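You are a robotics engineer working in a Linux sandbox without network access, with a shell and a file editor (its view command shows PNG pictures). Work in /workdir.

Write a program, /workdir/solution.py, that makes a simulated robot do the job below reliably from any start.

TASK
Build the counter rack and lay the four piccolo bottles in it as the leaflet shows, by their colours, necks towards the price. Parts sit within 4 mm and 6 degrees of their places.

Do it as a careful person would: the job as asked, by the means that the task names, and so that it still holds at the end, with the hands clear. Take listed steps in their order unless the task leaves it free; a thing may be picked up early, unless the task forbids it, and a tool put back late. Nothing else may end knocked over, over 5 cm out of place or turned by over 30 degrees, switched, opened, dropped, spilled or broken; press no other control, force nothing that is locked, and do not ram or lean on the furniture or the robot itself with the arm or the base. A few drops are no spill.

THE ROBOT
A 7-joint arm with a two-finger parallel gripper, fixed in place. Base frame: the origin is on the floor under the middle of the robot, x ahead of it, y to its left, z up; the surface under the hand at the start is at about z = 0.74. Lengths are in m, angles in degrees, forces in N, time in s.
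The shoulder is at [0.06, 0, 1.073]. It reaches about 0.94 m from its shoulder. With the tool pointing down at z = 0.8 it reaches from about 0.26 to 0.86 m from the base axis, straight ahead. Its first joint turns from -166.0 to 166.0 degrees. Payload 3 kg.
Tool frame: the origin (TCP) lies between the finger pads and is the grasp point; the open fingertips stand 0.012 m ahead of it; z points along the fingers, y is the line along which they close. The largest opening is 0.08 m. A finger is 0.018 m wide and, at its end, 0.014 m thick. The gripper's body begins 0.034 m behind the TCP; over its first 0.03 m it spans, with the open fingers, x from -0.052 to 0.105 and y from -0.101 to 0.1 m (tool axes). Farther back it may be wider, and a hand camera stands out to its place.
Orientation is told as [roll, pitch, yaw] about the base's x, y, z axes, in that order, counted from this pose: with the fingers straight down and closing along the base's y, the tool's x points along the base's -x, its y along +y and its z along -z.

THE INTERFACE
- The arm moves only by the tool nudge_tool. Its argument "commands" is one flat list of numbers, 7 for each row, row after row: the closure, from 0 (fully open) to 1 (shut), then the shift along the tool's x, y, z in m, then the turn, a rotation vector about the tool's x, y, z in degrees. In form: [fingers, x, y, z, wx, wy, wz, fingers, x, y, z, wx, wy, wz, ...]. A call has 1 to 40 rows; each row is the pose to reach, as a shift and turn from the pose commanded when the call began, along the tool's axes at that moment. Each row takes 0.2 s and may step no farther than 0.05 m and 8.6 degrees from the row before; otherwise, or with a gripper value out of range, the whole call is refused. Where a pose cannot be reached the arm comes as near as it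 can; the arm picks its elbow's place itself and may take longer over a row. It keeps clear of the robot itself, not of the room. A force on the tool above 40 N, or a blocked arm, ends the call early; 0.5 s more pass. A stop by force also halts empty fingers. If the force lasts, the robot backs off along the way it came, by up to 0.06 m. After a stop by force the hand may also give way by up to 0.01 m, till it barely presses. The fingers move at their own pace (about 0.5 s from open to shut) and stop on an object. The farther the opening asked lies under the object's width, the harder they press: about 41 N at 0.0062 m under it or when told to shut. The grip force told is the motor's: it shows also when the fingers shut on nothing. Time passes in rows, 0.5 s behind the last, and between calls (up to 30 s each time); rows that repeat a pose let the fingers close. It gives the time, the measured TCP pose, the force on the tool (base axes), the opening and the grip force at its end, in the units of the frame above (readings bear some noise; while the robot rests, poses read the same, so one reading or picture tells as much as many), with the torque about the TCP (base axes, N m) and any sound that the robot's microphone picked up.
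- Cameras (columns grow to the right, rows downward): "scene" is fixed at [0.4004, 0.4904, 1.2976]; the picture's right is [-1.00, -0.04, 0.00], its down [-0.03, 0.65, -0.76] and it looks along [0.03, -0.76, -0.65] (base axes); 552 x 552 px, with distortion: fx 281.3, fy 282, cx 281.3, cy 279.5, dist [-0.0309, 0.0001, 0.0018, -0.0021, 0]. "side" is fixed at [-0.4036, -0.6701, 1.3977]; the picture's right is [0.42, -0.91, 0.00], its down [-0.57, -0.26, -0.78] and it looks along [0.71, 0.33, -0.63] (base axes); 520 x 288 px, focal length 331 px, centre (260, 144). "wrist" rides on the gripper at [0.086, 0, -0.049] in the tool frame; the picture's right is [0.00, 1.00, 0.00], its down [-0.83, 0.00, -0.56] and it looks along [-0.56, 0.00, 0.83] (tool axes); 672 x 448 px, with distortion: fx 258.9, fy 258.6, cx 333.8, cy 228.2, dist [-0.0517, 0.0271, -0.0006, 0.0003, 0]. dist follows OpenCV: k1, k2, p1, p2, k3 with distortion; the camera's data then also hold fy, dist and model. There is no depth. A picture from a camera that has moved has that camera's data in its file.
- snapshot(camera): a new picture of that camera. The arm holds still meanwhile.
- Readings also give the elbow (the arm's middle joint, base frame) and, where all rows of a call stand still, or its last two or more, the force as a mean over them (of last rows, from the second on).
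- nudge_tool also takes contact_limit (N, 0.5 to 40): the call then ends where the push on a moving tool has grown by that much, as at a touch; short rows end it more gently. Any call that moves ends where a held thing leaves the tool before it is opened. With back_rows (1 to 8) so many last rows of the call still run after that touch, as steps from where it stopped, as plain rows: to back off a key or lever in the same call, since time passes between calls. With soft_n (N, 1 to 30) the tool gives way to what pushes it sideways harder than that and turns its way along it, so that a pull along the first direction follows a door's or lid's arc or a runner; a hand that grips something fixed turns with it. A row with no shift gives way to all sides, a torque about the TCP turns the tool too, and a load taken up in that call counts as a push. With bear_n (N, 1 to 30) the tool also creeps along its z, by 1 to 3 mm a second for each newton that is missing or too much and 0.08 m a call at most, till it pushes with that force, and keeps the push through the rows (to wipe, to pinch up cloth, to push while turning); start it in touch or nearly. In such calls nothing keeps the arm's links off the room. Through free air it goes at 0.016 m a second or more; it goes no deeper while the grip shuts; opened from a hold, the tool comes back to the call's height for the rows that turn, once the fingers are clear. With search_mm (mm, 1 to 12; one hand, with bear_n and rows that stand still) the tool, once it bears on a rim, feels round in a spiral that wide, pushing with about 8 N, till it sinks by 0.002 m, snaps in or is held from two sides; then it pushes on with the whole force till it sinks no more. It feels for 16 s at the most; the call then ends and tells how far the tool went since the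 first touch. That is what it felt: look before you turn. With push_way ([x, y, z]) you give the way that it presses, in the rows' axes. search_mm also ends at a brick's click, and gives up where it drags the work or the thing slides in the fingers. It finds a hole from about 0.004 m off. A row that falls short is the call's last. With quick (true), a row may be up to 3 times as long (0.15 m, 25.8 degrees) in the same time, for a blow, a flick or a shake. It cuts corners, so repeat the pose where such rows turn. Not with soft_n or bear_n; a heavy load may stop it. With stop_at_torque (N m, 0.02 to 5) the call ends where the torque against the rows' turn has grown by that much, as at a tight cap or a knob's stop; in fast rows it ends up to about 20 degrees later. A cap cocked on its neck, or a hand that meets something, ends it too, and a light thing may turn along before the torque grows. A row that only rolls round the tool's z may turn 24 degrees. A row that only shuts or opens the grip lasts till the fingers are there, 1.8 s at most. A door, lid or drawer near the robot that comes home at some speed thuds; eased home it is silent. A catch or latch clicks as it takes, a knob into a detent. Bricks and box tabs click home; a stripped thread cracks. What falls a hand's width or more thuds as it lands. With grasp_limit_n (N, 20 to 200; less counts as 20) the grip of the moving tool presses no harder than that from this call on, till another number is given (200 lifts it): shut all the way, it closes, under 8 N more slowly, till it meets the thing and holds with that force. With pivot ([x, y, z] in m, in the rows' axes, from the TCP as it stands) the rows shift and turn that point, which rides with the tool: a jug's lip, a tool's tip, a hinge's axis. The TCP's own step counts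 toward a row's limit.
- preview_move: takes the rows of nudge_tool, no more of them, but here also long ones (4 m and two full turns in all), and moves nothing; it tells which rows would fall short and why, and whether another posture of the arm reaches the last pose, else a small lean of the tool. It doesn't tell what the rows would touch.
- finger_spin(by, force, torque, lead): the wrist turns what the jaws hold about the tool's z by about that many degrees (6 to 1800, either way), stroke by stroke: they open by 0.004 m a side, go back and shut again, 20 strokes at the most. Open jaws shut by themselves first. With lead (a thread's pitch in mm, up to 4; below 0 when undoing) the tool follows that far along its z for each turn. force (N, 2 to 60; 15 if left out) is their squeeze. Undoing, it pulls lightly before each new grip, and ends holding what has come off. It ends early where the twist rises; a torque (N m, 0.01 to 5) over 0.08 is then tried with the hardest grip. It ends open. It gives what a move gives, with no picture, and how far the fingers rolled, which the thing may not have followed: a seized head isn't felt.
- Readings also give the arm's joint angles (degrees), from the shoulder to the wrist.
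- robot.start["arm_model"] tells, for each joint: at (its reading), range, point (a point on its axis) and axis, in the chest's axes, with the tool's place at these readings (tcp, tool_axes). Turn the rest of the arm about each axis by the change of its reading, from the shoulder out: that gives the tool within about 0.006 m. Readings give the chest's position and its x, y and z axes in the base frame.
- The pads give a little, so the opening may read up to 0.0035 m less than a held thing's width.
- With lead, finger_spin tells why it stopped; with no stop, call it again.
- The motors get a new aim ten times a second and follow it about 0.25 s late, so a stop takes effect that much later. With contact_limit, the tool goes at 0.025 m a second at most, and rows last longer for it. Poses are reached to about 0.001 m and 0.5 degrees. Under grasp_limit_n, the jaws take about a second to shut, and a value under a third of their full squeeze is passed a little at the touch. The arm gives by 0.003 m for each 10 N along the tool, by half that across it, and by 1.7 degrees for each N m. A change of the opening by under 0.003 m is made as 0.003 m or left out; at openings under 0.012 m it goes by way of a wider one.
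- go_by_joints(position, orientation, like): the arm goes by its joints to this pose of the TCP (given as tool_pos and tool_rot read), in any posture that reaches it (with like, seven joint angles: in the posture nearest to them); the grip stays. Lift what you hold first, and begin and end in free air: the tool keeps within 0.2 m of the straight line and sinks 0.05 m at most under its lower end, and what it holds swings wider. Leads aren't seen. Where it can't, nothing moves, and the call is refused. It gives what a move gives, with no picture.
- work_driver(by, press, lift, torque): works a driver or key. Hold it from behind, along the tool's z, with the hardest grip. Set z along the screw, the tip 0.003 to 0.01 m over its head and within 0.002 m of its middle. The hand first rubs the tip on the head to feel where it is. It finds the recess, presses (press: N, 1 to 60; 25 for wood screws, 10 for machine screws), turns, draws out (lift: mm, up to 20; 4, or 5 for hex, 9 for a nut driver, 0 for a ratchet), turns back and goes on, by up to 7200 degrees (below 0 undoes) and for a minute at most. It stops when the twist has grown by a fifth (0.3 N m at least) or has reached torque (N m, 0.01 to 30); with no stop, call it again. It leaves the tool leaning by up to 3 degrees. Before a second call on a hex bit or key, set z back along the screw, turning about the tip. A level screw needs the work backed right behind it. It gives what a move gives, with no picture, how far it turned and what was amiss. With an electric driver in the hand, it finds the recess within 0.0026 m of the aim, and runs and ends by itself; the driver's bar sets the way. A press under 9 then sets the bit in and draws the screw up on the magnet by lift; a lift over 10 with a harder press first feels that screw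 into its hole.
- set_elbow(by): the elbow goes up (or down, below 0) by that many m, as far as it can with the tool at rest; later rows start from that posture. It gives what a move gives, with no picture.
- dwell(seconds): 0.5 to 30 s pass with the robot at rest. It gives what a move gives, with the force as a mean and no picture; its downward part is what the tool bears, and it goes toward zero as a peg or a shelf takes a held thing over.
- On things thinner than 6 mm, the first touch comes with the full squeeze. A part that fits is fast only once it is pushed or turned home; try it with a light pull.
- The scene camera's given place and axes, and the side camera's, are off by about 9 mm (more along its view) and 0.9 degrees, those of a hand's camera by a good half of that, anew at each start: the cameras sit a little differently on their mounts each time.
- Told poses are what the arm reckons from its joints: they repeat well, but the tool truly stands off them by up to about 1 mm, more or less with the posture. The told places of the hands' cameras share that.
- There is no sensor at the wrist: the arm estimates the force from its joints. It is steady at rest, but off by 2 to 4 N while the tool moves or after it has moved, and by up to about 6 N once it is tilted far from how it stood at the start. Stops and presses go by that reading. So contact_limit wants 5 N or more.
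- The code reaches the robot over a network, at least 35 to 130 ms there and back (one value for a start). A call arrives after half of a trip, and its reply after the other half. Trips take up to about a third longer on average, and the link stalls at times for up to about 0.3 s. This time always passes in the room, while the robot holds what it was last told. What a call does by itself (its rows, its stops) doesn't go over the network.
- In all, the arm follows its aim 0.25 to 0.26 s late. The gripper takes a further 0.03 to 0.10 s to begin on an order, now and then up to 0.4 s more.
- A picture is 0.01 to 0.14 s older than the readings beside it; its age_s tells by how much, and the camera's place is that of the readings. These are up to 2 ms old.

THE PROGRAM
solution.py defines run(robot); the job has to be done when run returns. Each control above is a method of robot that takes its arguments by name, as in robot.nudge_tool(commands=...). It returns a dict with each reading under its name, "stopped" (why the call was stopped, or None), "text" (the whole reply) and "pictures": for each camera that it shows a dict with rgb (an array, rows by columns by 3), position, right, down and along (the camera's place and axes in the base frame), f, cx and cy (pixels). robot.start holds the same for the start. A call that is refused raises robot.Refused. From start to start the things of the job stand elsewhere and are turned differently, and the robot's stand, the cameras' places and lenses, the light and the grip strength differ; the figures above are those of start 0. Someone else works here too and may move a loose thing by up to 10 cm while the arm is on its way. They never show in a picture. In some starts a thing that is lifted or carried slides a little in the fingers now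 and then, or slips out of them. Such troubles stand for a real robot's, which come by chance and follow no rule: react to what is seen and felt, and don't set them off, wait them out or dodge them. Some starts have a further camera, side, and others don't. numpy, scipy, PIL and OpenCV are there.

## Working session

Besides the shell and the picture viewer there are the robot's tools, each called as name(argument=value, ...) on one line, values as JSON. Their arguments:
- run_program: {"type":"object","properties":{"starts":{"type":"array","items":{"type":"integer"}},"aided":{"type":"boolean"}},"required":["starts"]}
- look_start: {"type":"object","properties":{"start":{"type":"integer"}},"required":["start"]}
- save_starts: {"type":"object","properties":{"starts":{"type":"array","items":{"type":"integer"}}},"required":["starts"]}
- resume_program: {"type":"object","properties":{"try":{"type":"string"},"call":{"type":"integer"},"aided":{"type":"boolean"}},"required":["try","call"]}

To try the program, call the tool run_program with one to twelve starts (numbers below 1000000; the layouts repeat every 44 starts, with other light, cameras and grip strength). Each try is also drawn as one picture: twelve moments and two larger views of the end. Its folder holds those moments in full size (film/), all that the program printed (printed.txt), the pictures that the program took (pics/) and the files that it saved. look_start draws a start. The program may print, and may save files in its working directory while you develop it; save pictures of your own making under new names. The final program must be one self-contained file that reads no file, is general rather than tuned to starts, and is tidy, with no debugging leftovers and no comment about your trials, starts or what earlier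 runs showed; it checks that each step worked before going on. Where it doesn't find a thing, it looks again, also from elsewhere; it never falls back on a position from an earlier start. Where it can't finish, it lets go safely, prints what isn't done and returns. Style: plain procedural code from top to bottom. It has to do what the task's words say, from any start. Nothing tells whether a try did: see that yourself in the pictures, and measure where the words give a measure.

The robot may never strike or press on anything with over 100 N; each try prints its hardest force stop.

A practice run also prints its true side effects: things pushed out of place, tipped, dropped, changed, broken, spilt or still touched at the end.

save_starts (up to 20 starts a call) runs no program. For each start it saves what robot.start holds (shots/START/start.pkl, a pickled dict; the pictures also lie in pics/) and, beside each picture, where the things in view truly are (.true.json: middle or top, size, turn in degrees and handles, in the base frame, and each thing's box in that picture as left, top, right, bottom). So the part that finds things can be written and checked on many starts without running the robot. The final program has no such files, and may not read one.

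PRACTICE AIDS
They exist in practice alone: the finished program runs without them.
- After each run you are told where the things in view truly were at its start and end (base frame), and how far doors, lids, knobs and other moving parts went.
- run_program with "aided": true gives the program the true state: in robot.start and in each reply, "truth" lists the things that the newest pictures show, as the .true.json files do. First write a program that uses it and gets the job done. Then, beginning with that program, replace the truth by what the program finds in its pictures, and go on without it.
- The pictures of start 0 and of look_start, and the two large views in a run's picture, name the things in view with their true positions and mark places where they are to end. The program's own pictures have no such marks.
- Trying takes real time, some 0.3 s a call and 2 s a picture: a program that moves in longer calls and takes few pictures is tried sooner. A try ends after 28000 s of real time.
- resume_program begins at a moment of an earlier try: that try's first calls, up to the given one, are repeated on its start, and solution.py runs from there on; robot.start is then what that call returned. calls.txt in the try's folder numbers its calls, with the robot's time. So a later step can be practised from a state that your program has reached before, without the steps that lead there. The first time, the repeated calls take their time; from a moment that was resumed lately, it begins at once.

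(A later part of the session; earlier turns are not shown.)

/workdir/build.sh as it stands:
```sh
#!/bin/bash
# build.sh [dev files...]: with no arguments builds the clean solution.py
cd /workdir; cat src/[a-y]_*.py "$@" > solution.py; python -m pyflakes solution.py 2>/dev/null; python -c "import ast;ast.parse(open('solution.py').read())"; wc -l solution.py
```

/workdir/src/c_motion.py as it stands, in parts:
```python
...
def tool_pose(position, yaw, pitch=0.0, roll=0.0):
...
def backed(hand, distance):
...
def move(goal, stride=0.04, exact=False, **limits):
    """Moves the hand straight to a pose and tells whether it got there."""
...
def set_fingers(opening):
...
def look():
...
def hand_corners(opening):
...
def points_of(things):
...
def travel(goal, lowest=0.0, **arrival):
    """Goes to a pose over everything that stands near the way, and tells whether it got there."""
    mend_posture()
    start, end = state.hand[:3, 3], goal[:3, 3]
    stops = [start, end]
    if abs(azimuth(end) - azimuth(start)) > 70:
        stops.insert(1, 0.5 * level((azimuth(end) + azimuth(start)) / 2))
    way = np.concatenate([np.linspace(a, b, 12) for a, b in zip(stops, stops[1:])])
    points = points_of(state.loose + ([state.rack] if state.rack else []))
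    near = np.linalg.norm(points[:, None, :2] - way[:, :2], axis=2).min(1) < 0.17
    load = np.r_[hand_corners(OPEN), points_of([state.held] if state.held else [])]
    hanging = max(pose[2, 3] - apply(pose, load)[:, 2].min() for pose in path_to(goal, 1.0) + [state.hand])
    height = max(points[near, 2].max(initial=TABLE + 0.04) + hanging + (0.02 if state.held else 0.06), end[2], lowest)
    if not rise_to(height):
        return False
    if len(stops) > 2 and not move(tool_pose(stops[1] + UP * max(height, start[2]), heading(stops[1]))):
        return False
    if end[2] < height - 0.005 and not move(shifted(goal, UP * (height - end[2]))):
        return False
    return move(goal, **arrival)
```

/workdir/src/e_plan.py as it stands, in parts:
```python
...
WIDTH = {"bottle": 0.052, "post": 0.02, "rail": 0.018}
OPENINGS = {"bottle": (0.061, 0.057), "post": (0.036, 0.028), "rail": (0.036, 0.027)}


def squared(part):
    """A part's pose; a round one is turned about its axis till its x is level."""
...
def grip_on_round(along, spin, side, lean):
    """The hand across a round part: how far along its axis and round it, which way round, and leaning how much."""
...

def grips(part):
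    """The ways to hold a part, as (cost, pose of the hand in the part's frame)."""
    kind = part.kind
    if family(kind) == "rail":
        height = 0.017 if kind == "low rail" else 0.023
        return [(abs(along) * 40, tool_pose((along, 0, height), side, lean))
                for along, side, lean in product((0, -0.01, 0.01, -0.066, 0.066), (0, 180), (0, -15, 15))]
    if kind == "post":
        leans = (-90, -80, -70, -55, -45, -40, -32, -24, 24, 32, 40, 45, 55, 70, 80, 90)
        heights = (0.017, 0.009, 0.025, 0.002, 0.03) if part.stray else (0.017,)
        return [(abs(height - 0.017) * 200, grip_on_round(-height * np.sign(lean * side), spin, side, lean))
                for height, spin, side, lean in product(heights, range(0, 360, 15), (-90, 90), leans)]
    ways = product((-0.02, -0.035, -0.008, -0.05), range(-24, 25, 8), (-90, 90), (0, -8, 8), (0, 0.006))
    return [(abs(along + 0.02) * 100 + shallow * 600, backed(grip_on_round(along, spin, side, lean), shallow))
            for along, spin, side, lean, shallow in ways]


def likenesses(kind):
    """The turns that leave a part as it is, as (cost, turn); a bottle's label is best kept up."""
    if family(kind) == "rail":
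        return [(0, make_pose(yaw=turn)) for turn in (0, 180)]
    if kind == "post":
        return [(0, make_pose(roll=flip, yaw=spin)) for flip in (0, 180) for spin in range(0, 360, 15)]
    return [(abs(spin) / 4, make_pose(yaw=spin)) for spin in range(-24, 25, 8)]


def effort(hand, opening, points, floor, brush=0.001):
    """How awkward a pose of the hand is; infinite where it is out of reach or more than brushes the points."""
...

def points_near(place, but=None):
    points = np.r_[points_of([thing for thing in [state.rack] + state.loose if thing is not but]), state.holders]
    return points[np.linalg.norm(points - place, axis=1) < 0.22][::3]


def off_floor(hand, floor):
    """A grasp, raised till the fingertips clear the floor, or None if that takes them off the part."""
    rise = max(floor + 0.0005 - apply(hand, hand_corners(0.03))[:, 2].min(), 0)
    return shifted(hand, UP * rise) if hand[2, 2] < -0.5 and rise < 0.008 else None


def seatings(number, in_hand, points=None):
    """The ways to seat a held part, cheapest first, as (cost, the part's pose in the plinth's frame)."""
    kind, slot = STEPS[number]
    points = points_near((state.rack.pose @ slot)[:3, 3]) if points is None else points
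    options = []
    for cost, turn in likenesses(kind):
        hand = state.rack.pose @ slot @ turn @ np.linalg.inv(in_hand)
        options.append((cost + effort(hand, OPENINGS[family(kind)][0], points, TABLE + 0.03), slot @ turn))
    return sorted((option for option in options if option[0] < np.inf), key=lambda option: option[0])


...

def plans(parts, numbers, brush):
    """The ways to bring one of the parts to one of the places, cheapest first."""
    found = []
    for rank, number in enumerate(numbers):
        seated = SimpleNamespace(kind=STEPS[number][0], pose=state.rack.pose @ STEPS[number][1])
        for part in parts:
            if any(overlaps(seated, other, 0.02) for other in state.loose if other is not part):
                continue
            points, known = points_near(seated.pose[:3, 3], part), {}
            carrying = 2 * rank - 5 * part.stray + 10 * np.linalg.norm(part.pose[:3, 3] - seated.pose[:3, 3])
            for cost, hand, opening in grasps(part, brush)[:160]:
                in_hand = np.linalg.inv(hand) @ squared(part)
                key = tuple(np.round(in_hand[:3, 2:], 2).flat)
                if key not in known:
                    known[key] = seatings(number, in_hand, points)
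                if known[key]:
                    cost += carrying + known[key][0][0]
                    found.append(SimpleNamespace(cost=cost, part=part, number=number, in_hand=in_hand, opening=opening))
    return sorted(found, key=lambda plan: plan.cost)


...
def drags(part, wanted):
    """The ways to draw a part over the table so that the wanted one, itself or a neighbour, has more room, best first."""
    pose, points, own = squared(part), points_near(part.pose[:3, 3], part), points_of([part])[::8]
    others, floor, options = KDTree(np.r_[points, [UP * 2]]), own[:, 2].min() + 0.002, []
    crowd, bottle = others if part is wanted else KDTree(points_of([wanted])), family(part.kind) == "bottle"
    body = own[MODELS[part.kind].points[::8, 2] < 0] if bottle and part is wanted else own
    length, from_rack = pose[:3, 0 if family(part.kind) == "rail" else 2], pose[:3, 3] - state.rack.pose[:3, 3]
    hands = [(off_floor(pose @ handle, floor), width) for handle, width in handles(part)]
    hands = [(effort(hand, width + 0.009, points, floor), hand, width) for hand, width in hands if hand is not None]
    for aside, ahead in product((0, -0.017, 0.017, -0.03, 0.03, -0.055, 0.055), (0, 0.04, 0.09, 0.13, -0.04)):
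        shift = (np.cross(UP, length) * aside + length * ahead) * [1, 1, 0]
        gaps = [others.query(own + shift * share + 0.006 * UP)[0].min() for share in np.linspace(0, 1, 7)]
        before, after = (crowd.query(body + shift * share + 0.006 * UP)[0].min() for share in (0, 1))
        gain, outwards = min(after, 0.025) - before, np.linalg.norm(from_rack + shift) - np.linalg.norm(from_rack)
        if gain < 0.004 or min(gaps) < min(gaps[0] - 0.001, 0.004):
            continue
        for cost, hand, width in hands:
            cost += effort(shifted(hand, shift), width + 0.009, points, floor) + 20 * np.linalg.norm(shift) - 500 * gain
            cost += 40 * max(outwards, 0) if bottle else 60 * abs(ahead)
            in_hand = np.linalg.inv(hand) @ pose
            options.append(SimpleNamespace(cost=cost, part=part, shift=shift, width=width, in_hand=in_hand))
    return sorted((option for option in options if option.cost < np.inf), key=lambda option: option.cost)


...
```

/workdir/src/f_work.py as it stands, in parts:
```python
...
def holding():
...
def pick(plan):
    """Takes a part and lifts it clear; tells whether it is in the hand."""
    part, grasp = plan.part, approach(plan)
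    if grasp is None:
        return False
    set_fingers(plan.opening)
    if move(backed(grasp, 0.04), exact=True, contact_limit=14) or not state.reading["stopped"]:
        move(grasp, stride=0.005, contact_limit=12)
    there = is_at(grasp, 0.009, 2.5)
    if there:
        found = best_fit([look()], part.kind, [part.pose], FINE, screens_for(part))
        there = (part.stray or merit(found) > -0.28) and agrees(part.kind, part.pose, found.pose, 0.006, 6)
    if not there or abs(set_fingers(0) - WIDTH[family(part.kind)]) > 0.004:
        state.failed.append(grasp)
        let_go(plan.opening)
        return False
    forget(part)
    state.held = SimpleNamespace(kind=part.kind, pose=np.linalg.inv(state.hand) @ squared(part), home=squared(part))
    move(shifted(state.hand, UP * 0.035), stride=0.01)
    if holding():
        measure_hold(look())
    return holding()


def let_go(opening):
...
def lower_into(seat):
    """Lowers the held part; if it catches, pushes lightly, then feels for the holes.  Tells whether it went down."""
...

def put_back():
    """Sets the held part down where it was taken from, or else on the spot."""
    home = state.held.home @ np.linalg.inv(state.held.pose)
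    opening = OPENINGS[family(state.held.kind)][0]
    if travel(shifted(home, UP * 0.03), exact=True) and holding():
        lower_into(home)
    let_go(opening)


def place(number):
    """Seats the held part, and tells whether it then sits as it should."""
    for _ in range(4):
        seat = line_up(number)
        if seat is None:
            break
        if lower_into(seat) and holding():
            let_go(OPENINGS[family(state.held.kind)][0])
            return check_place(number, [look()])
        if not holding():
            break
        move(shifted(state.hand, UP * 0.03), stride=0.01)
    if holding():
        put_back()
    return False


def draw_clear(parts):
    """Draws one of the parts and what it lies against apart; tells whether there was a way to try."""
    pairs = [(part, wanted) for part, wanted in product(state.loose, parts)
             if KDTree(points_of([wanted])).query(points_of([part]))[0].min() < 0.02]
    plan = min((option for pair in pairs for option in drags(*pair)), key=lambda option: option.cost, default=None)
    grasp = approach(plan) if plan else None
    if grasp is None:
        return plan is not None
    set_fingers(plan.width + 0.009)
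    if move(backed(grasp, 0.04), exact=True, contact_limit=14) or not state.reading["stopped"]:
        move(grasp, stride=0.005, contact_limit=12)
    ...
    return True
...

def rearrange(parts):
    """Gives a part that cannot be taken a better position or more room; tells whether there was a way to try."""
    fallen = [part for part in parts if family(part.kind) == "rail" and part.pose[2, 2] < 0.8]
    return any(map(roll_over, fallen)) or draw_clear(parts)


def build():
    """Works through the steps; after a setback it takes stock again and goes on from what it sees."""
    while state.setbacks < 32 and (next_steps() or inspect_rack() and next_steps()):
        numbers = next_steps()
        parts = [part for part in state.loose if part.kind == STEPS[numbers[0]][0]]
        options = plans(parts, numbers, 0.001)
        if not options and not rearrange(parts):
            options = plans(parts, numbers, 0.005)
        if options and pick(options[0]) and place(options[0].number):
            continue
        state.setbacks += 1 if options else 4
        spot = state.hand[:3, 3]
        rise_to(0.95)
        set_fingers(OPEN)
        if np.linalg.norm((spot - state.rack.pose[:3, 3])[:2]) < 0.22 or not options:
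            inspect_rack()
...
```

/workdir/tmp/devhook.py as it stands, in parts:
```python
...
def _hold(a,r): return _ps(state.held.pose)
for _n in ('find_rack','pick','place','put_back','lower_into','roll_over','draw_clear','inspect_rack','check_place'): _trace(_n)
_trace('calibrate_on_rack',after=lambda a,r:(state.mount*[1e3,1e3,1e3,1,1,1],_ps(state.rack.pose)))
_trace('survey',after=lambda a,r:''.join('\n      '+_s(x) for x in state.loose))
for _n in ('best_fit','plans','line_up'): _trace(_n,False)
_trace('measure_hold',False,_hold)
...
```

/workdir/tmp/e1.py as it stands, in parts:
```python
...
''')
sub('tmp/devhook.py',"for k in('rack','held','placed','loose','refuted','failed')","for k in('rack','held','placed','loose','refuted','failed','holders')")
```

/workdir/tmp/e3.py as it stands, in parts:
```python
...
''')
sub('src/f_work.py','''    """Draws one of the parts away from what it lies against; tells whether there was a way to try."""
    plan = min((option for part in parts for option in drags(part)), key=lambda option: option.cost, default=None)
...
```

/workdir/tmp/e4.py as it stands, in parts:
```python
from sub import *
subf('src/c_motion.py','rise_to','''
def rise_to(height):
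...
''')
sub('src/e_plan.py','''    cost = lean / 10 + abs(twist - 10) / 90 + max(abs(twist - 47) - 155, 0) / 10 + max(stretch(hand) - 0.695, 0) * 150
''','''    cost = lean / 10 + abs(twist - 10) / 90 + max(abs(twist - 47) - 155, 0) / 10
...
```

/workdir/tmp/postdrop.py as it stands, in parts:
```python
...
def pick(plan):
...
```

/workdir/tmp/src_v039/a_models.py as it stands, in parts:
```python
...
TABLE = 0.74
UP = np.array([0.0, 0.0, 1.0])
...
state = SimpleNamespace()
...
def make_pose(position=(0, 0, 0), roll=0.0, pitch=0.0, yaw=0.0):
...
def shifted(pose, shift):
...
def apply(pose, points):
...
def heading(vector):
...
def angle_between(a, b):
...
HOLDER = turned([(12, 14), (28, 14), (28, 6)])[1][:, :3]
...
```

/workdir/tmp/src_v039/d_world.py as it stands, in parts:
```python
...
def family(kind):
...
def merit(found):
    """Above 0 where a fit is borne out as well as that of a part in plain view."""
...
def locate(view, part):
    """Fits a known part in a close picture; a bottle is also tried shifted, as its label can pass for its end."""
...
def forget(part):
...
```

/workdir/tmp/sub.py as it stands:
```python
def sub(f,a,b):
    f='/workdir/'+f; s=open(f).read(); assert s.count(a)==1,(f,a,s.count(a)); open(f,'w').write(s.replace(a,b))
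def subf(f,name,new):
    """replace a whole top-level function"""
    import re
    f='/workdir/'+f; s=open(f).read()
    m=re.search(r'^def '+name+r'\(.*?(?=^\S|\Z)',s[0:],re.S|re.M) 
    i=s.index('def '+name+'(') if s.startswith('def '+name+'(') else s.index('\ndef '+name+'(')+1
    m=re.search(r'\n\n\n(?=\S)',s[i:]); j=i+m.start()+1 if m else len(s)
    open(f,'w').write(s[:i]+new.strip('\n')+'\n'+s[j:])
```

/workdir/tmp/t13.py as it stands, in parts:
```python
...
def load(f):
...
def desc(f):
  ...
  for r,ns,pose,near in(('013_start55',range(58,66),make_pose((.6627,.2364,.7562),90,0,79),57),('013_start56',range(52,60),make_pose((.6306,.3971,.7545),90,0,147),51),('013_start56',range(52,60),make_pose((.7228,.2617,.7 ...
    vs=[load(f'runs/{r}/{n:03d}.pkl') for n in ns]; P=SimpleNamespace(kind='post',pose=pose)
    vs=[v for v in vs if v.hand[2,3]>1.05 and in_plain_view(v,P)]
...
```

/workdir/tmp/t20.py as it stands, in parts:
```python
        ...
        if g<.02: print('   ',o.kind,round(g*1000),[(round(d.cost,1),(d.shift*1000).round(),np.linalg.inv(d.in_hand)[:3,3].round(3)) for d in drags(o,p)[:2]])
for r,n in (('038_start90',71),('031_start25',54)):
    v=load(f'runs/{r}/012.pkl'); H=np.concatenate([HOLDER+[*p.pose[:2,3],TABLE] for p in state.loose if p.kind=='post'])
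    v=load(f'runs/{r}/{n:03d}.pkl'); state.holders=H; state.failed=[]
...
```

View /workdir/tmp/v.png

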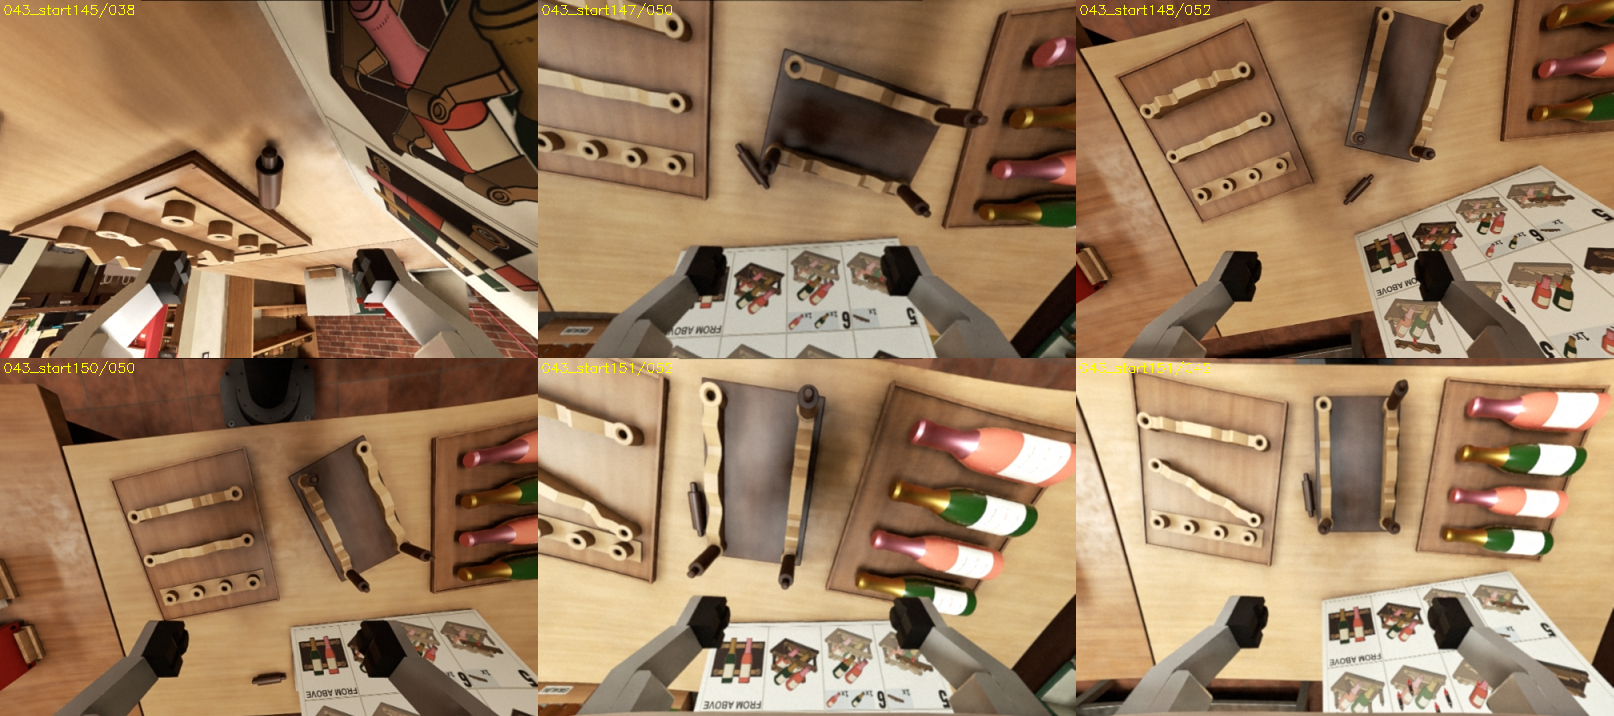

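```bash
cd /workdir && grep -A12 '> pick.*post(88' runs/043_start150/log.txt | cut -c1-200 | head -16; cd tmp; cat > e5.py <<'E'
from sub import *
import re
old=open('/workdir/tmp/src_v039/e_plan.py').read(); oldw=open('/workdir/tmp/src_v039/f_work.py').read()
def fn(s,name):
    i=s.index('\ndef '+name+'(')+1; m=re.search(r'\n\n\n(?=\S)',s[i:]); return s[i:i+m.start()+1]
def rm(f,name):
    s=open('/workdir/'+f).read(); t=fn(s,name); sub(f,t+'\n\n','')
P,W='src/e_plan.py','src/f_work.py'
rm(P,'handles'); rm(P,'off_floor'); subf(P,'drags',fn(old,'drags')); subf(W,'draw_clear',fn(oldw,'draw_clear'))
sub(P,'''OPENINGS = {"bottle": (0.061, 0.057), "post": (0.036, 0.028), "rail": (0.036, 0.027)}
''','''# How much wider than the part the fingers open: as a rule, and where room is short.
SLACK = {"bottle": (0.009, 0.005), "post": (0.016, 0.008), "rail": (0.018, 0.009)}
''')
subf(P,'grips','''
def grips(part):
    """The ways to hold a part for seating it, as (cost, pose of the hand in the part's frame, width between the pads)."""
    width = WIDTH[family(part.kind)]
    if family(part.kind) == "rail":
        height = 0.017 if part.kind == "low rail" else 0.023
        return [(abs(along) * 40, tool_pose((along, 0, height), side, lean), width)
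                for along, side, lean in product((0, -0.01, 0.01, -0.066, 0.066), (0, 180), (0, -15, 15))]
    if part.kind == "post":
        leans = (-90, -80, -70, -55, -45, -40, -32, -24, 24, 32, 40, 45, 55, 70, 80, 90)
        heights = (0.017, 0.009, 0.025, 0.03) if part.stray else (0.017,)
        return [(abs(height - 0.017) * 200, grip_on_round(-height * np.sign(lean * side), spin, side, lean), width)
                for height, spin, side, lean in product(heights, range(0, 360, 15), (-90, 90), leans)]
    ways = product((-0.02, -0.035, -0.008, -0.05), range(-24, 25, 8), (-90, 90), (0, -8, 8), (0, 0.006))
    return [(abs(along + 0.02) * 100 + shallow * 600, backed(grip_on_round(along, spin, side, lean), shallow), width)
            for along, spin, side, lean, shallow in ways]


def pinches():
    """Grips that need little room beside a lying post: across one end, or down on both pins and shut on its shoulders."""
    across = [(1, grip_on_round(along, spin, side, 0), 0.02 if abs(along) < 0.03 else 0.01)
              for along, spin, side in product((-0.041, -0.024, 0.024, 0.041), (0, -15, 15), (-90, 90))]
    return across + [(abs(aside) * 200, grip_on_round(0, spin, side, 0) @ make_pose((aside, 0, -0.0145)), 0.06)
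                     for aside, spin, side in product((0, -0.004, 0.004), (0, -12, 12, -25, 25), (0, 180))]
''')
sub(P,'''        options.append((cost + effort(hand, OPENINGS[family(kind)][0], points, TABLE + 0.03), slot @ turn))
''','''        options.append((cost + effort(hand, opening, points, TABLE + 0.03), slot @ turn))
''')
sub(P,'''    options = []
    for cost, turn in likenesses(kind):
''','''    opening, options = WIDTH[family(kind)] + SLACK[family(kind)][0], []
    for cost, turn in likenesses(kind):
''')
subf(P,'grasps','''
def overhang(hand, part):
    """How far the hand reaches beyond a stray part behind the rack, where the leaflet may stand, leaning back."""
    frame = make_pose(state.rack.pose[:3, 3], yaw=heading(state.rack.pose[:3, 3]))
    out, aside, up = apply(np.linalg.inv(frame) @ hand, hand_corners(0.03)).T
    free = max(apply(np.linalg.inv(frame), part.pose[:3, 3])[0] + 0.015, 0.15)
    return np.max((out - 0.36 * up - free) * (abs(aside) < 0.28), initial=0) * part.stray


def grasps(part, ways, brush):
    """Those of the grips that can take a part where it lies, cheapest first.

    Every grasp that failed there makes the next one ask for more room and prefer another way.
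    """
    pose, points = squared(part), points_near(part.pose[:3, 3], part)
    floor = min(points_of([part])[:, 2].min(), TABLE + 0.016) + 0.002
    failed = [hand for hand in state.failed if np.linalg.norm(hand[:3, 3] - pose[:3, 3]) < 0.045]
    options = []
    for cost, grip, width in ways:
        hand = pose @ grip
        rise = max(floor + 0.0005 - apply(hand, hand_corners(0.03))[:, 2].min(), 0)
        if hand[2, 2] < -0.5 and rise < 0.008:
            hand = shifted(hand, UP * rise)
            cost += 300 * overhang(hand, part) + sum(1 + 3 * np.allclose(hand, other, atol=0.02) for other in failed)
            for rank, slack in enumerate(SLACK[family(part.kind)]):
                total = cost + rank + effort(hand, width + slack, points, floor, brush - 0.0015 * len(failed))
                options.append(SimpleNamespace(cost=total, part=part, in_hand=np.linalg.inv(hand) @ pose,
                                               width=width, opening=width + slack))
    return cheapest_first(options)
''')
sub(P,'''def points_near(''','''def cheapest_first(options):
    return sorted((option for option in options if option.cost < np.inf), key=lambda option: option.cost)


def points_near(''')
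sub(P,'''            for cost, hand, opening in grasps(part, brush)[:160]:
                in_hand = np.linalg.inv(hand) @ squared(part)
                key = tuple(np.round(in_hand[:3, 2:], 2).flat)
                if key not in known:
                    known[key] = seatings(number, in_hand, points)
                if known[key]:
                    cost += carrying + known[key][0][0]
                    found.append(SimpleNamespace(cost=cost, part=part, number=number, in_hand=in_hand, opening=opening))
    return sorted(found, key=lambda plan: plan.cost)
''','''            for plan in grasps(part, grips(part), brush)[:160]:
                key = tuple(np.round(plan.in_hand[:3, 2:], 2).flat)
                if key not in known:
                    known[key] = seatings(number, plan.in_hand, points)
                if known[key]:
                    plan.cost += carrying + known[key][0][0]
                    plan.number = number
                    found.append(plan)
    return cheapest_first(found)


def parkings(post, brush):
    """The ways to lay a fallen post in a notch of a loose rail, where it cannot roll and has room, cheapest first."""
    rails = [part for part in state.loose if family(part.kind) == "rail" and part.pose[2, 2] > 0.98]
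    ways, options = grasps(post, pinches(), brush)[:30], []
    for rail, along in product(rails if ways else [], (-0.04, 0.04)):
        notch = make_pose((along, 0, 0.022 if rail.kind == "low rail" else 0.036))
        seats = [notch @ make_pose(roll=90, yaw=turn) @ make_pose(yaw=spin)
                 for turn, spin in product((0, 180), (0, -12, 12, -25, 25))]
        parked = SimpleNamespace(kind="post", pose=rail.pose @ seats[0], stray=True)
        onward, points = grasps(parked, grips(parked), 0.001), points_near(parked.pose[:3, 3], post)
        for way, seat in product(ways if onward else [], seats):
            hand = rail.pose @ seat @ np.linalg.inv(way.in_hand)
            cost = way.cost + effort(hand, way.opening, points, TABLE + 0.01) + onward[0].cost + 8
            options.append(SimpleNamespace(**{**vars(way), "cost": cost}, number=None, rail=rail, seat=seat))
    return cheapest_first(options)
''')
s=open('/workdir/'+P).read()
s=s.replace('''    return sorted((option for option in options if option.cost < np.inf), key=lambda option: option.cost)
''','''    return cheapest_first(options)
''').replace('''def cheapest_first(options):
    return cheapest_first(options)''','''def cheapest_first(options):
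    return sorted((option for option in options if option.cost < np.inf), key=lambda option: option.cost)''')
open('/workdir/'+P,'w').write(s)
sub(W,'abs(set_fingers(0) - WIDTH[family(part.kind)]) > 0.004','abs(set_fingers(0) - plan.width) > 0.004')
sub(W,'''    state.held = SimpleNamespace(kind=part.kind, pose=np.linalg.inv(state.hand) @ squared(part), home=squared(part))
''','''    state.held = SimpleNamespace(kind=part.kind, pose=np.linalg.inv(state.hand) @ squared(part), home=squared(part),
                                 release=plan.width + SLACK[family(part.kind)][0])
''')
subf(W,'put_back','''
def put_back():
    """Sets the held part down at its home, as a rule where it was taken from, or else on the spot."""
    home, opening = state.held.home @ np.linalg.inv(state.held.pose), state.held.release
    if travel(shifted(home, UP * 0.03), exact=True) and holding():
        lower_into(home)
    let_go(opening)


def park(plan):
    """Lays the held post in a notch of a loose rail, if that is still where it was."""
    if travel(shifted(plan.rail.pose @ plan.seat @ np.linalg.inv(state.held.pose), UP * 0.04)) and holding():
        found = locate(look(), plan.rail)
        if merit(found) > -0.15:
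            plan.rail.pose = found.pose
            state.held.home = plan.part.pose = found.pose @ plan.seat
    if holding():
        put_back()
        state.loose.append(plan.part)
''')
sub(W,'let_go(OPENINGS[family(state.held.kind)][0])','let_go(state.held.release)')
subf(W,'rearrange','''
def rearrange(parts):
    """Tries to bring a part that cannot be taken into a better position; tells whether there was a way to try."""
    fallen = [part for part in parts if family(part.kind) == "rail" and part.pose[2, 2] < 0.8]
    return any(map(roll_over, fallen)) or draw_clear([part for part in parts if family(part.kind) == "bottle"])


def best_plan(parts, numbers, brush):
    options = plans(parts, numbers, brush)
    options += [option for part in parts if part.kind == "post" for option in parkings(part, brush)]
    return min(options, key=lambda option: option.cost, default=None)
''')
sub(W,'''        options = plans(parts, numbers, 0.001)
        if not options and not rearrange(parts):
            options = plans(parts, numbers, 0.005)
        if options and pick(options[0]) and place(options[0].number):
            continue
        state.setbacks += 1 if options else 4
''','''        plan = best_plan(parts, numbers, 0.001)
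        if not plan and not rearrange(parts):
            plan = best_plan(parts, numbers, 0.005)
        if plan and pick(plan):
            if plan.number is None:
                park(plan)
            elif place(plan.number):
                continue
        state.setbacks += 1 if plan else 4
''')
sub(W,'< 0.22 or not options:','< 0.22 or not plan:')
sub('src/c_motion.py','''    if end[2] < height - 0.005 and not move(shifted(goal, UP * (height - end[2]))):
        return False
''','''    if end[2] < height - 0.005 and not move(shifted(goal, UP * (height - end[2]))):
        if state.reading["stopped"] or np.linalg.norm(state.hand[:2, 3] - end[:2]) > 0.04:
            return False
''')
sub('tmp/devhook.py',"'put_back',","'put_back','park',")
sub('tmp/devhook.py',"('best_fit','plans','line_up')","('best_fit','best_plan','line_up')")
sub('tmp/dg.sh',"plans \\[\\]","best_plan None|> park")
E
python e5.py; cat > t23.py <<'E'
from t13 import *
def rep(p):
    nums=[n for n in (2,3,4,5) if n not in state.placed]; t=time.time(); pl=plans([p],nums,.001); pk=parkings(p,.001)
    def d(x): 
        h=squared(p)@np.linalg.inv(x.in_hand); return f'{x.cost:.1f} w{x.width} o{x.opening:.3f} in{(x.in_hand[:3,3]*1000).round(0)} lean{angle_between(h[:3,2],-UP):.0f} oh{overhang(h,p)*1000:.0f}'
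    print(desc(p),round(time.time()-t,1),'\n    direct',[d(x) for x in pl[:1]],'\n    park',[d(x)+' '+x.rail.kind for x in pk[:1]])
    if pk:
        q=SimpleNamespace(kind='post',pose=pk[0].rail.pose@pk[0].seat,stray=True,support=.6,extent=1); forget(p); state.loose.append(q); p=q
        print('    then',[d(x) for x in plans([q],nums,.001)[:1]],[d(x) for x in parkings(q,.001)[:1]])
for r,n in (('038_start90',71),('031_start25',54),('041_start142',53),('043_start145',36),('043_start147',50),('043_start148',52),('043_start150',50),('043_start151',52),('043_start151',37)):
    v=load(f'runs/{r}/012.pkl'); H=np.concatenate([HOLDER+[*p.pose[:2,3],TABLE] for p in state.loose if p.kind=='post'])
    v=load(f'runs/{r}/{n:03d}.pkl'); state.holders=H if r<'04' else state.holders; state.failed=[]; state.held=None
    print(r,end=' '); P=[p for p in state.loose if p.kind=='post' and abs(p.pose[2,2])<.5]
    if P: rep(min(P,key=lambda p:p.pose[1,3]))
    else: print('none')
E
cd ..; ./build.sh tmp/devhook.py tmp/postdrop.py; export OMP_NUM_THREADS=1; python tmp/t23.py
```

```text
1452 solution.py
038_start90 [675.5 155.5 759.8] tilt 0.2 head 134 m-0.01/147 1.2 
    direct [] 
    park ['19.2 w0.01 o0.018 in[41.  0.  5.] lean0 oh-0 tall rail']
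    then ['11.1 w0.02 o0.036 in[-27.  -0.  12.] lean24 oh0'] ['15.6 w0.01 o0.026 in[41.  0.  0.] lean0 oh0']
031_start25 [671.  123.3 760.1] tilt 0.4 head 128 m+0.02/149 1.4 
    direct [] 
    park ['18.0 w0.06 o0.076 in[-0.  0. 14.] lean0 oh-0 tall rail']
    then ['10.9 w0.02 o0.036 in[-27.   0.  12.] lean24 oh0'] ['16.4 w0.01 o0.026 in[-41.   0.   0.] lean0 oh0']
041_start142 [619.7 499.2 751. ] tilt 0.3 head 131 m+0.02/45 1.3 
    direct ['33.1 w0.02 o0.036 in[ 7.  0. 17.] lean45 oh73'] 
    park ['24.9 w0.06 o0.076 in[-4. -0. 14.] lean0 oh24 low rail']
    then ['22.1 w0.02 o0.036 in[-21.   0.  15.] lean26 oh18'] ['15.7 w0.01 o0.026 in[41.  0.  3.] lean2 oh-0']
043_start145 [673.1 393.7 750.9] tilt 0.9 head 104 m+0.06/46 1.3 
    direct ['52.3 w0.02 o0.036 in[-13.  -0.  13.] lean25 oh139'] 
    park ['16.1 w0.01 o0.026 in[-41.   0.   4.] lean1 oh0 tall rail']
    then ['12.2 w0.02 o0.036 in[-27.   0.  12.] lean24 oh0'] ['15.4 w0.01 o0.026 in[41. -0.  0.] lean0 oh0']
043_start147 [525.5 344.4 751.5] tilt 0.1 head 82 m+0.06/53 1.1 
    direct [] 
    park ['38.2 w0.06 o0.076 in[-4.  0. 15.] lean12 oh53 low rail']
    then ['14.3 w0.02 o0.036 in[-26.  -0.  16.] lean23 oh-0'] ['15.7 w0.01 o0.026 in[41.  0.  1.] lean1 oh-0']
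043_start148 [617.1 429.7 750.7] tilt 0.3 head 170 m+0.09/45 1.2 
    direct ['51.8 w0.02 o0.036 in[-5.  0. 10.] lean24 oh135'] 
    park ['50.7 w0.01 o0.026 in[41.  0.  5.] lean0 oh104 low rail']
    then ['15.5 w0.02 o0.036 in[-25.  -0.  18.] lean23 oh-0'] ['16.4 w0.01 o0.026 in[41.  0.  3.] lean1 oh0']
043_start150 [887.8 -77.4 750.7] tilt 1.8 head 94 m-0.07/137 1.1 
    direct [] 
    park ['19.3 w0.06 o0.076 in[ 0.  0. 15.] lean25 oh2 low rail']
    then ['15.5 w0.02 o0.036 in[-25.   0.  17.] lean24 oh-0'] ['15.7 w0.01 o0.026 in[41.  0.  3.] lean0 oh-0']
043_start151 [433.4 341.3 750.8] tilt 0.1 head 51 m-0.01/67 0.2 
    direct [] 
    park []
043_start151 [502.5 289.  760.2] tilt 0.0 head 58 m-0.06/160 1.4 
    direct [] 
    park ['15.3 w0.01 o0.026 in[-41.   0.   4.] lean0 oh0 tall rail']
    then ['10.2 w0.02 o0.036 in[-27.   0.  12.] lean24 oh0'] ['15.3 w0.01 o0.026 in[41. -0.  0.] lean0 oh0']
```

```bash
cd /workdir/tmp && cat > e6.py <<'E'
from sub import *
P='src/e_plan.py'
sub(P,'(abs(aside) < 0.28)','(abs(aside) < 0.35)')
sub(P,'product((0, -0.004, 0.004), (0, -12, 12, -25, 25), (0, 180))]','product((0, -0.004, 0.004), range(-48, 49, 12), (0, 180))]')
sub(P,'onward[0].cost + 8','onward[0].cost + 19 - urgency(post)')
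sub(P,'2 * rank - 5 * part.stray + 10','2 * rank - urgency(part) + 10')
sub(P,'''def plans(''','''def urgency(part):
    """Strays come first, above all those by the rack, which every further part would hem in."""
    return part.stray * (40 if np.linalg.norm(part.pose[:3, 3] - state.rack.pose[:3, 3]) < 0.22 else 5)


def plans(''')
E
python e6.py; cd ..; ./build.sh tmp/devhook.py tmp/postdrop.py; export OMP_NUM_THREADS=1; python tmp/t23.py | cut -c1-150; sed -i 's/^def _verdict():\n    return f.drops/&/' tmp/postdrop.py; grep -n 'pic 52$\|pic 50$' runs/043_start147/log.txt; grep -B3 -m1 'pic 50$' runs/043_start147/log.txt | cut -c1-60; grep -B3 -m1 'pic 36$' runs/043_start145/log.txt | cut -c1-60;  grep -B3 -m1 'pic 50$' runs/043_start150/log.txt | cut -c1-60; grep -B3 -m1 'pic 45$' runs/041_start142/log.txt | cut -c1-60
```

```text
1457 solution.py
038_start90 [675.5 155.5 759.8] tilt 0.2 head 134 m-0.01/147 1.3 
    direct [] 
    park ['25.2 w0.01 o0.018 in[41.  0.  5.] lean0 oh-0 tall rail']
    then ['11.1 w0.02 o0.036 in[-27.  -0.  12.] lean24 oh0'] ['21.6 w0.01 o0.026 in[41.  0.  0.] lean0 oh0']
031_start25 [671.  123.3 760.1] tilt 0.4 head 128 m+0.02/149 1.4 
    direct [] 
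    park ['24.0 w0.06 o0.076 in[-0.  0. 14.] lean0 oh0 tall rail']
    then ['10.9 w0.02 o0.036 in[-27.   0.  12.] lean24 oh0'] ['22.4 w0.01 o0.026 in[-41.   0.   0.] lean0 oh0']
041_start142 [619.7 499.2 751. ] tilt 0.3 head 131 m+0.02/45 1.3 
    direct ['33.1 w0.02 o0.036 in[ 7.  0. 17.] lean45 oh73'] 
    park ['30.9 w0.06 o0.076 in[-4. -0. 14.] lean0 oh24 low rail']
    then ['22.1 w0.02 o0.036 in[-21.   0.  15.] lean26 oh18'] ['21.7 w0.01 o0.026 in[41.  0.  3.] lean2 oh0']
043_start145 [673.1 393.7 750.9] tilt 0.9 head 104 m+0.06/46 1.3 
    direct ['52.3 w0.02 o0.036 in[-13.  -0.  13.] lean25 oh139'] 
    park ['39.0 w0.01 o0.026 in[-41.   0.   4.] lean1 oh56 tall rail']
    then ['12.2 w0.02 o0.036 in[-27.   0.  12.] lean24 oh0'] ['21.4 w0.01 o0.026 in[41. -0.  0.] lean0 oh0']
043_start147 [525.5 344.4 751.5] tilt 0.1 head 82 m+0.06/53 1.1 
    direct [] 
    park ['9.2 w0.06 o0.076 in[-4.  0. 15.] lean12 oh53 low rail']
    then ['14.3 w0.02 o0.036 in[-26.  -0.  16.] lean23 oh-0'] ['21.7 w0.01 o0.026 in[41.  0.  1.] lean1 oh-0']
043_start148 [617.1 429.7 750.7] tilt 0.3 head 170 m+0.09/45 1.3 
    direct ['16.8 w0.02 o0.036 in[-5.  0. 10.] lean24 oh135'] 
    park ['21.7 w0.01 o0.026 in[41.  0.  5.] lean0 oh104 low rail']
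    then ['15.5 w0.02 o0.036 in[-25.  -0.  18.] lean23 oh0'] ['22.4 w0.01 o0.026 in[41.  0.  3.] lean1 oh0']
043_start150 [887.8 -77.4 750.7] tilt 1.8 head 94 m-0.07/137 1.3 
    direct [] 
    park ['25.4 w0.06 o0.076 in[-4.  0. 15.] lean24 oh0 low rail']
    then ['15.5 w0.02 o0.036 in[-25.   0.  17.] lean24 oh-0'] ['21.7 w0.01 o0.026 in[41.  0.  3.] lean0 oh0']
043_start151 [433.4 341.3 750.8] tilt 0.1 head 51 m-0.01/67 0.2 
    direct [] 
    park []
043_start151 [502.5 289.  760.2] tilt 0.0 head 58 m-0.06/160 1.6 
    direct [] 
    park ['-13.7 w0.01 o0.026 in[-41.   0.   4.] lean0 oh0 tall rail']
    then ['10.2 w0.02 o0.036 in[-27.   0.  12.] lean24 oh0'] ['21.3 w0.01 o0.026 in[41. -0.  0.] lean0 oh0']
513:  [179] pic 50
554:  [185] pic 52
  [176] t 361.2 14  [0.3354, 0.4621, 0.9889] [0.0, 12.1, 51.
  [177] pic 49
  [178] t 362.8 5  [0.4453, 0.3741, 0.9905] [0.1, 12.0, 51.6
  [179] pic 50
  [148] t 261.2 4  [0.5948, 0.3921, 1.0842] [-0.1, -24.8, -7
  [149] t 265.2 17  [0.5835, 0.3902, 1.0838] [0.1, 20.0, 33.
  TRUTH leaflet [0.665, 0.602, 0.873] -45.0 0 15
  [150] pic 36
 > survey [ 0.46 -0.04  0.85]
  [178] t 471.4 4  [0.5428, 0.0596, 1.0844] [-0.1, 11.8, 15.
  [179] t 472.8 4  [0.5058, -0.044, 1.0847] [0.1, 20.2, -5.0
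  [180] pic 50
  [176] t 360.6 13  [0.6574, 0.4392, 1.0832] [1.5, 42.0, -39
  [177] t 361.6 12  [0.6559, 0.4378, 1.0832] [1.7, 42.1, -38
  [178] t 362.5 12  [0.6551, 0.437, 1.0834] [1.8, 41.6, -38.
  [179] pic 45
```

```bash
cd /workdir; ls; ls tmp runs; wc -l src/*; cat build.sh
```

```text
aided.py
build.sh
lib0.py
pics
runs
shots
solution.py
src
start0
tmp
runs:
002_start1
004_start2
005_start2
006_start2
007_start0
007_start1
007_start3
007_start4
007_start5
007_start6
007_start7
007_start8
008_start53
008_start54
008_start55
008_start56
008_start57
008_start58
009_start44
009_start47
009_start51
009_start66
009_start72
010_start44
010_start47
010_start51
011_start44
011_start47
011_start51
012_start45
012_start46
012_start48
012_start49
012_start53
012_start54
012_start6
012_start8
013_start55
013_start56
013_start57
014_start58
014_start59
014_start60
015_start59
016_start59
017_start59
018_start59
019_start59
020_start59
021_start59
022_start59
023_start0
023_start14
023_start16
023_start18
023_start22
023_start28
023_start29
023_start7
024_start16
025_start10
025_start16
025_start26
025_start3
026_start11
026_start12
026_start13
027_start12
028_start12
029_start11
029_start13
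029_start15
029_start17
030_start1
030_start19
030_start20
030_start21
030_start23
030_start4
030_start5
030_start9
031_start24
031_start25
031_start27
031_start30
031_start31
031_start46
032_start45
032_start47
032_start49
032_start51
033_start45
034_start45
035_start45
036_start45
037_start45
037_start47
037_start51
037_start52
037_start54
038_start69
038_start74
038_start75
038_start90
039_start100
039_start101
039_start102
039_start103
039_start104
039_start105
039_start98
039_start99
040_start98
041_start132
041_start133
041_start134
041_start135
041_start136
041_start137
041_start138
041_start139
041_start140
041_start141
041_start142
041_start143
042_start132
043_start144
043_start145
043_start146
043_start147
043_start148
043_start149
043_start150
043_start151

tmp:
a.png
b.png
ba.npy
ba.py
cand_2629.pk
cand_2630.pk
cfg.py
collect.py
ctx.sh
devhook.py
dg.sh
drop.py
e1.py
e2.py
e3.py
e4.py
e5.py
e6.py
ed.py
ev.py
fake.py
geo.py
h.py
leafs.py
m0.png
m1.py
m12.png
m18.png
m2.py
m3.py
m4.py
m6.png
mkrestore.py
mont.py
mount0.npy
mount1.npy
mount2.npy
mount3.npy
mount4.npy
mount5.npy
mount6.npy
mount7.npy
mount8.npy
o1
o2
postdrop.py
posttest.py
qs.py
rest_data.py
restore.py
rolltest.py
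show.py
showp.py
sm.sh
solution_v039.py
src_v039
sub.py
t1.py
t10.py
t11.py
t12.py
t13.py
t14.py
t15.py
t16.py
t17.py
t18.py
t19.py
t2.py
t20.py
t21.py
t22.py
t23.py
t3.py
t4.py
t5.py
t6.py
t7.py
t8.py
t9.py
tile.py
v.png
  152 src/a_models.py
  183 src/b_vision.py
   66 src/b_vz_hunt.py
  160 src/c_motion.py
  314 src/d_world.py
  207 src/e_plan.py
  283 src/f_work.py
 1365 total
#!/bin/bash
# build.sh [dev files...]: with no arguments builds the clean solution.py
cd /workdir; cat src/[a-y]_*.py "$@" > solution.py; python -m pyflakes solution.py 2>/dev/null; python -c "import ast;ast.parse(open('solution.py').read())"; wc -l solution.py
```

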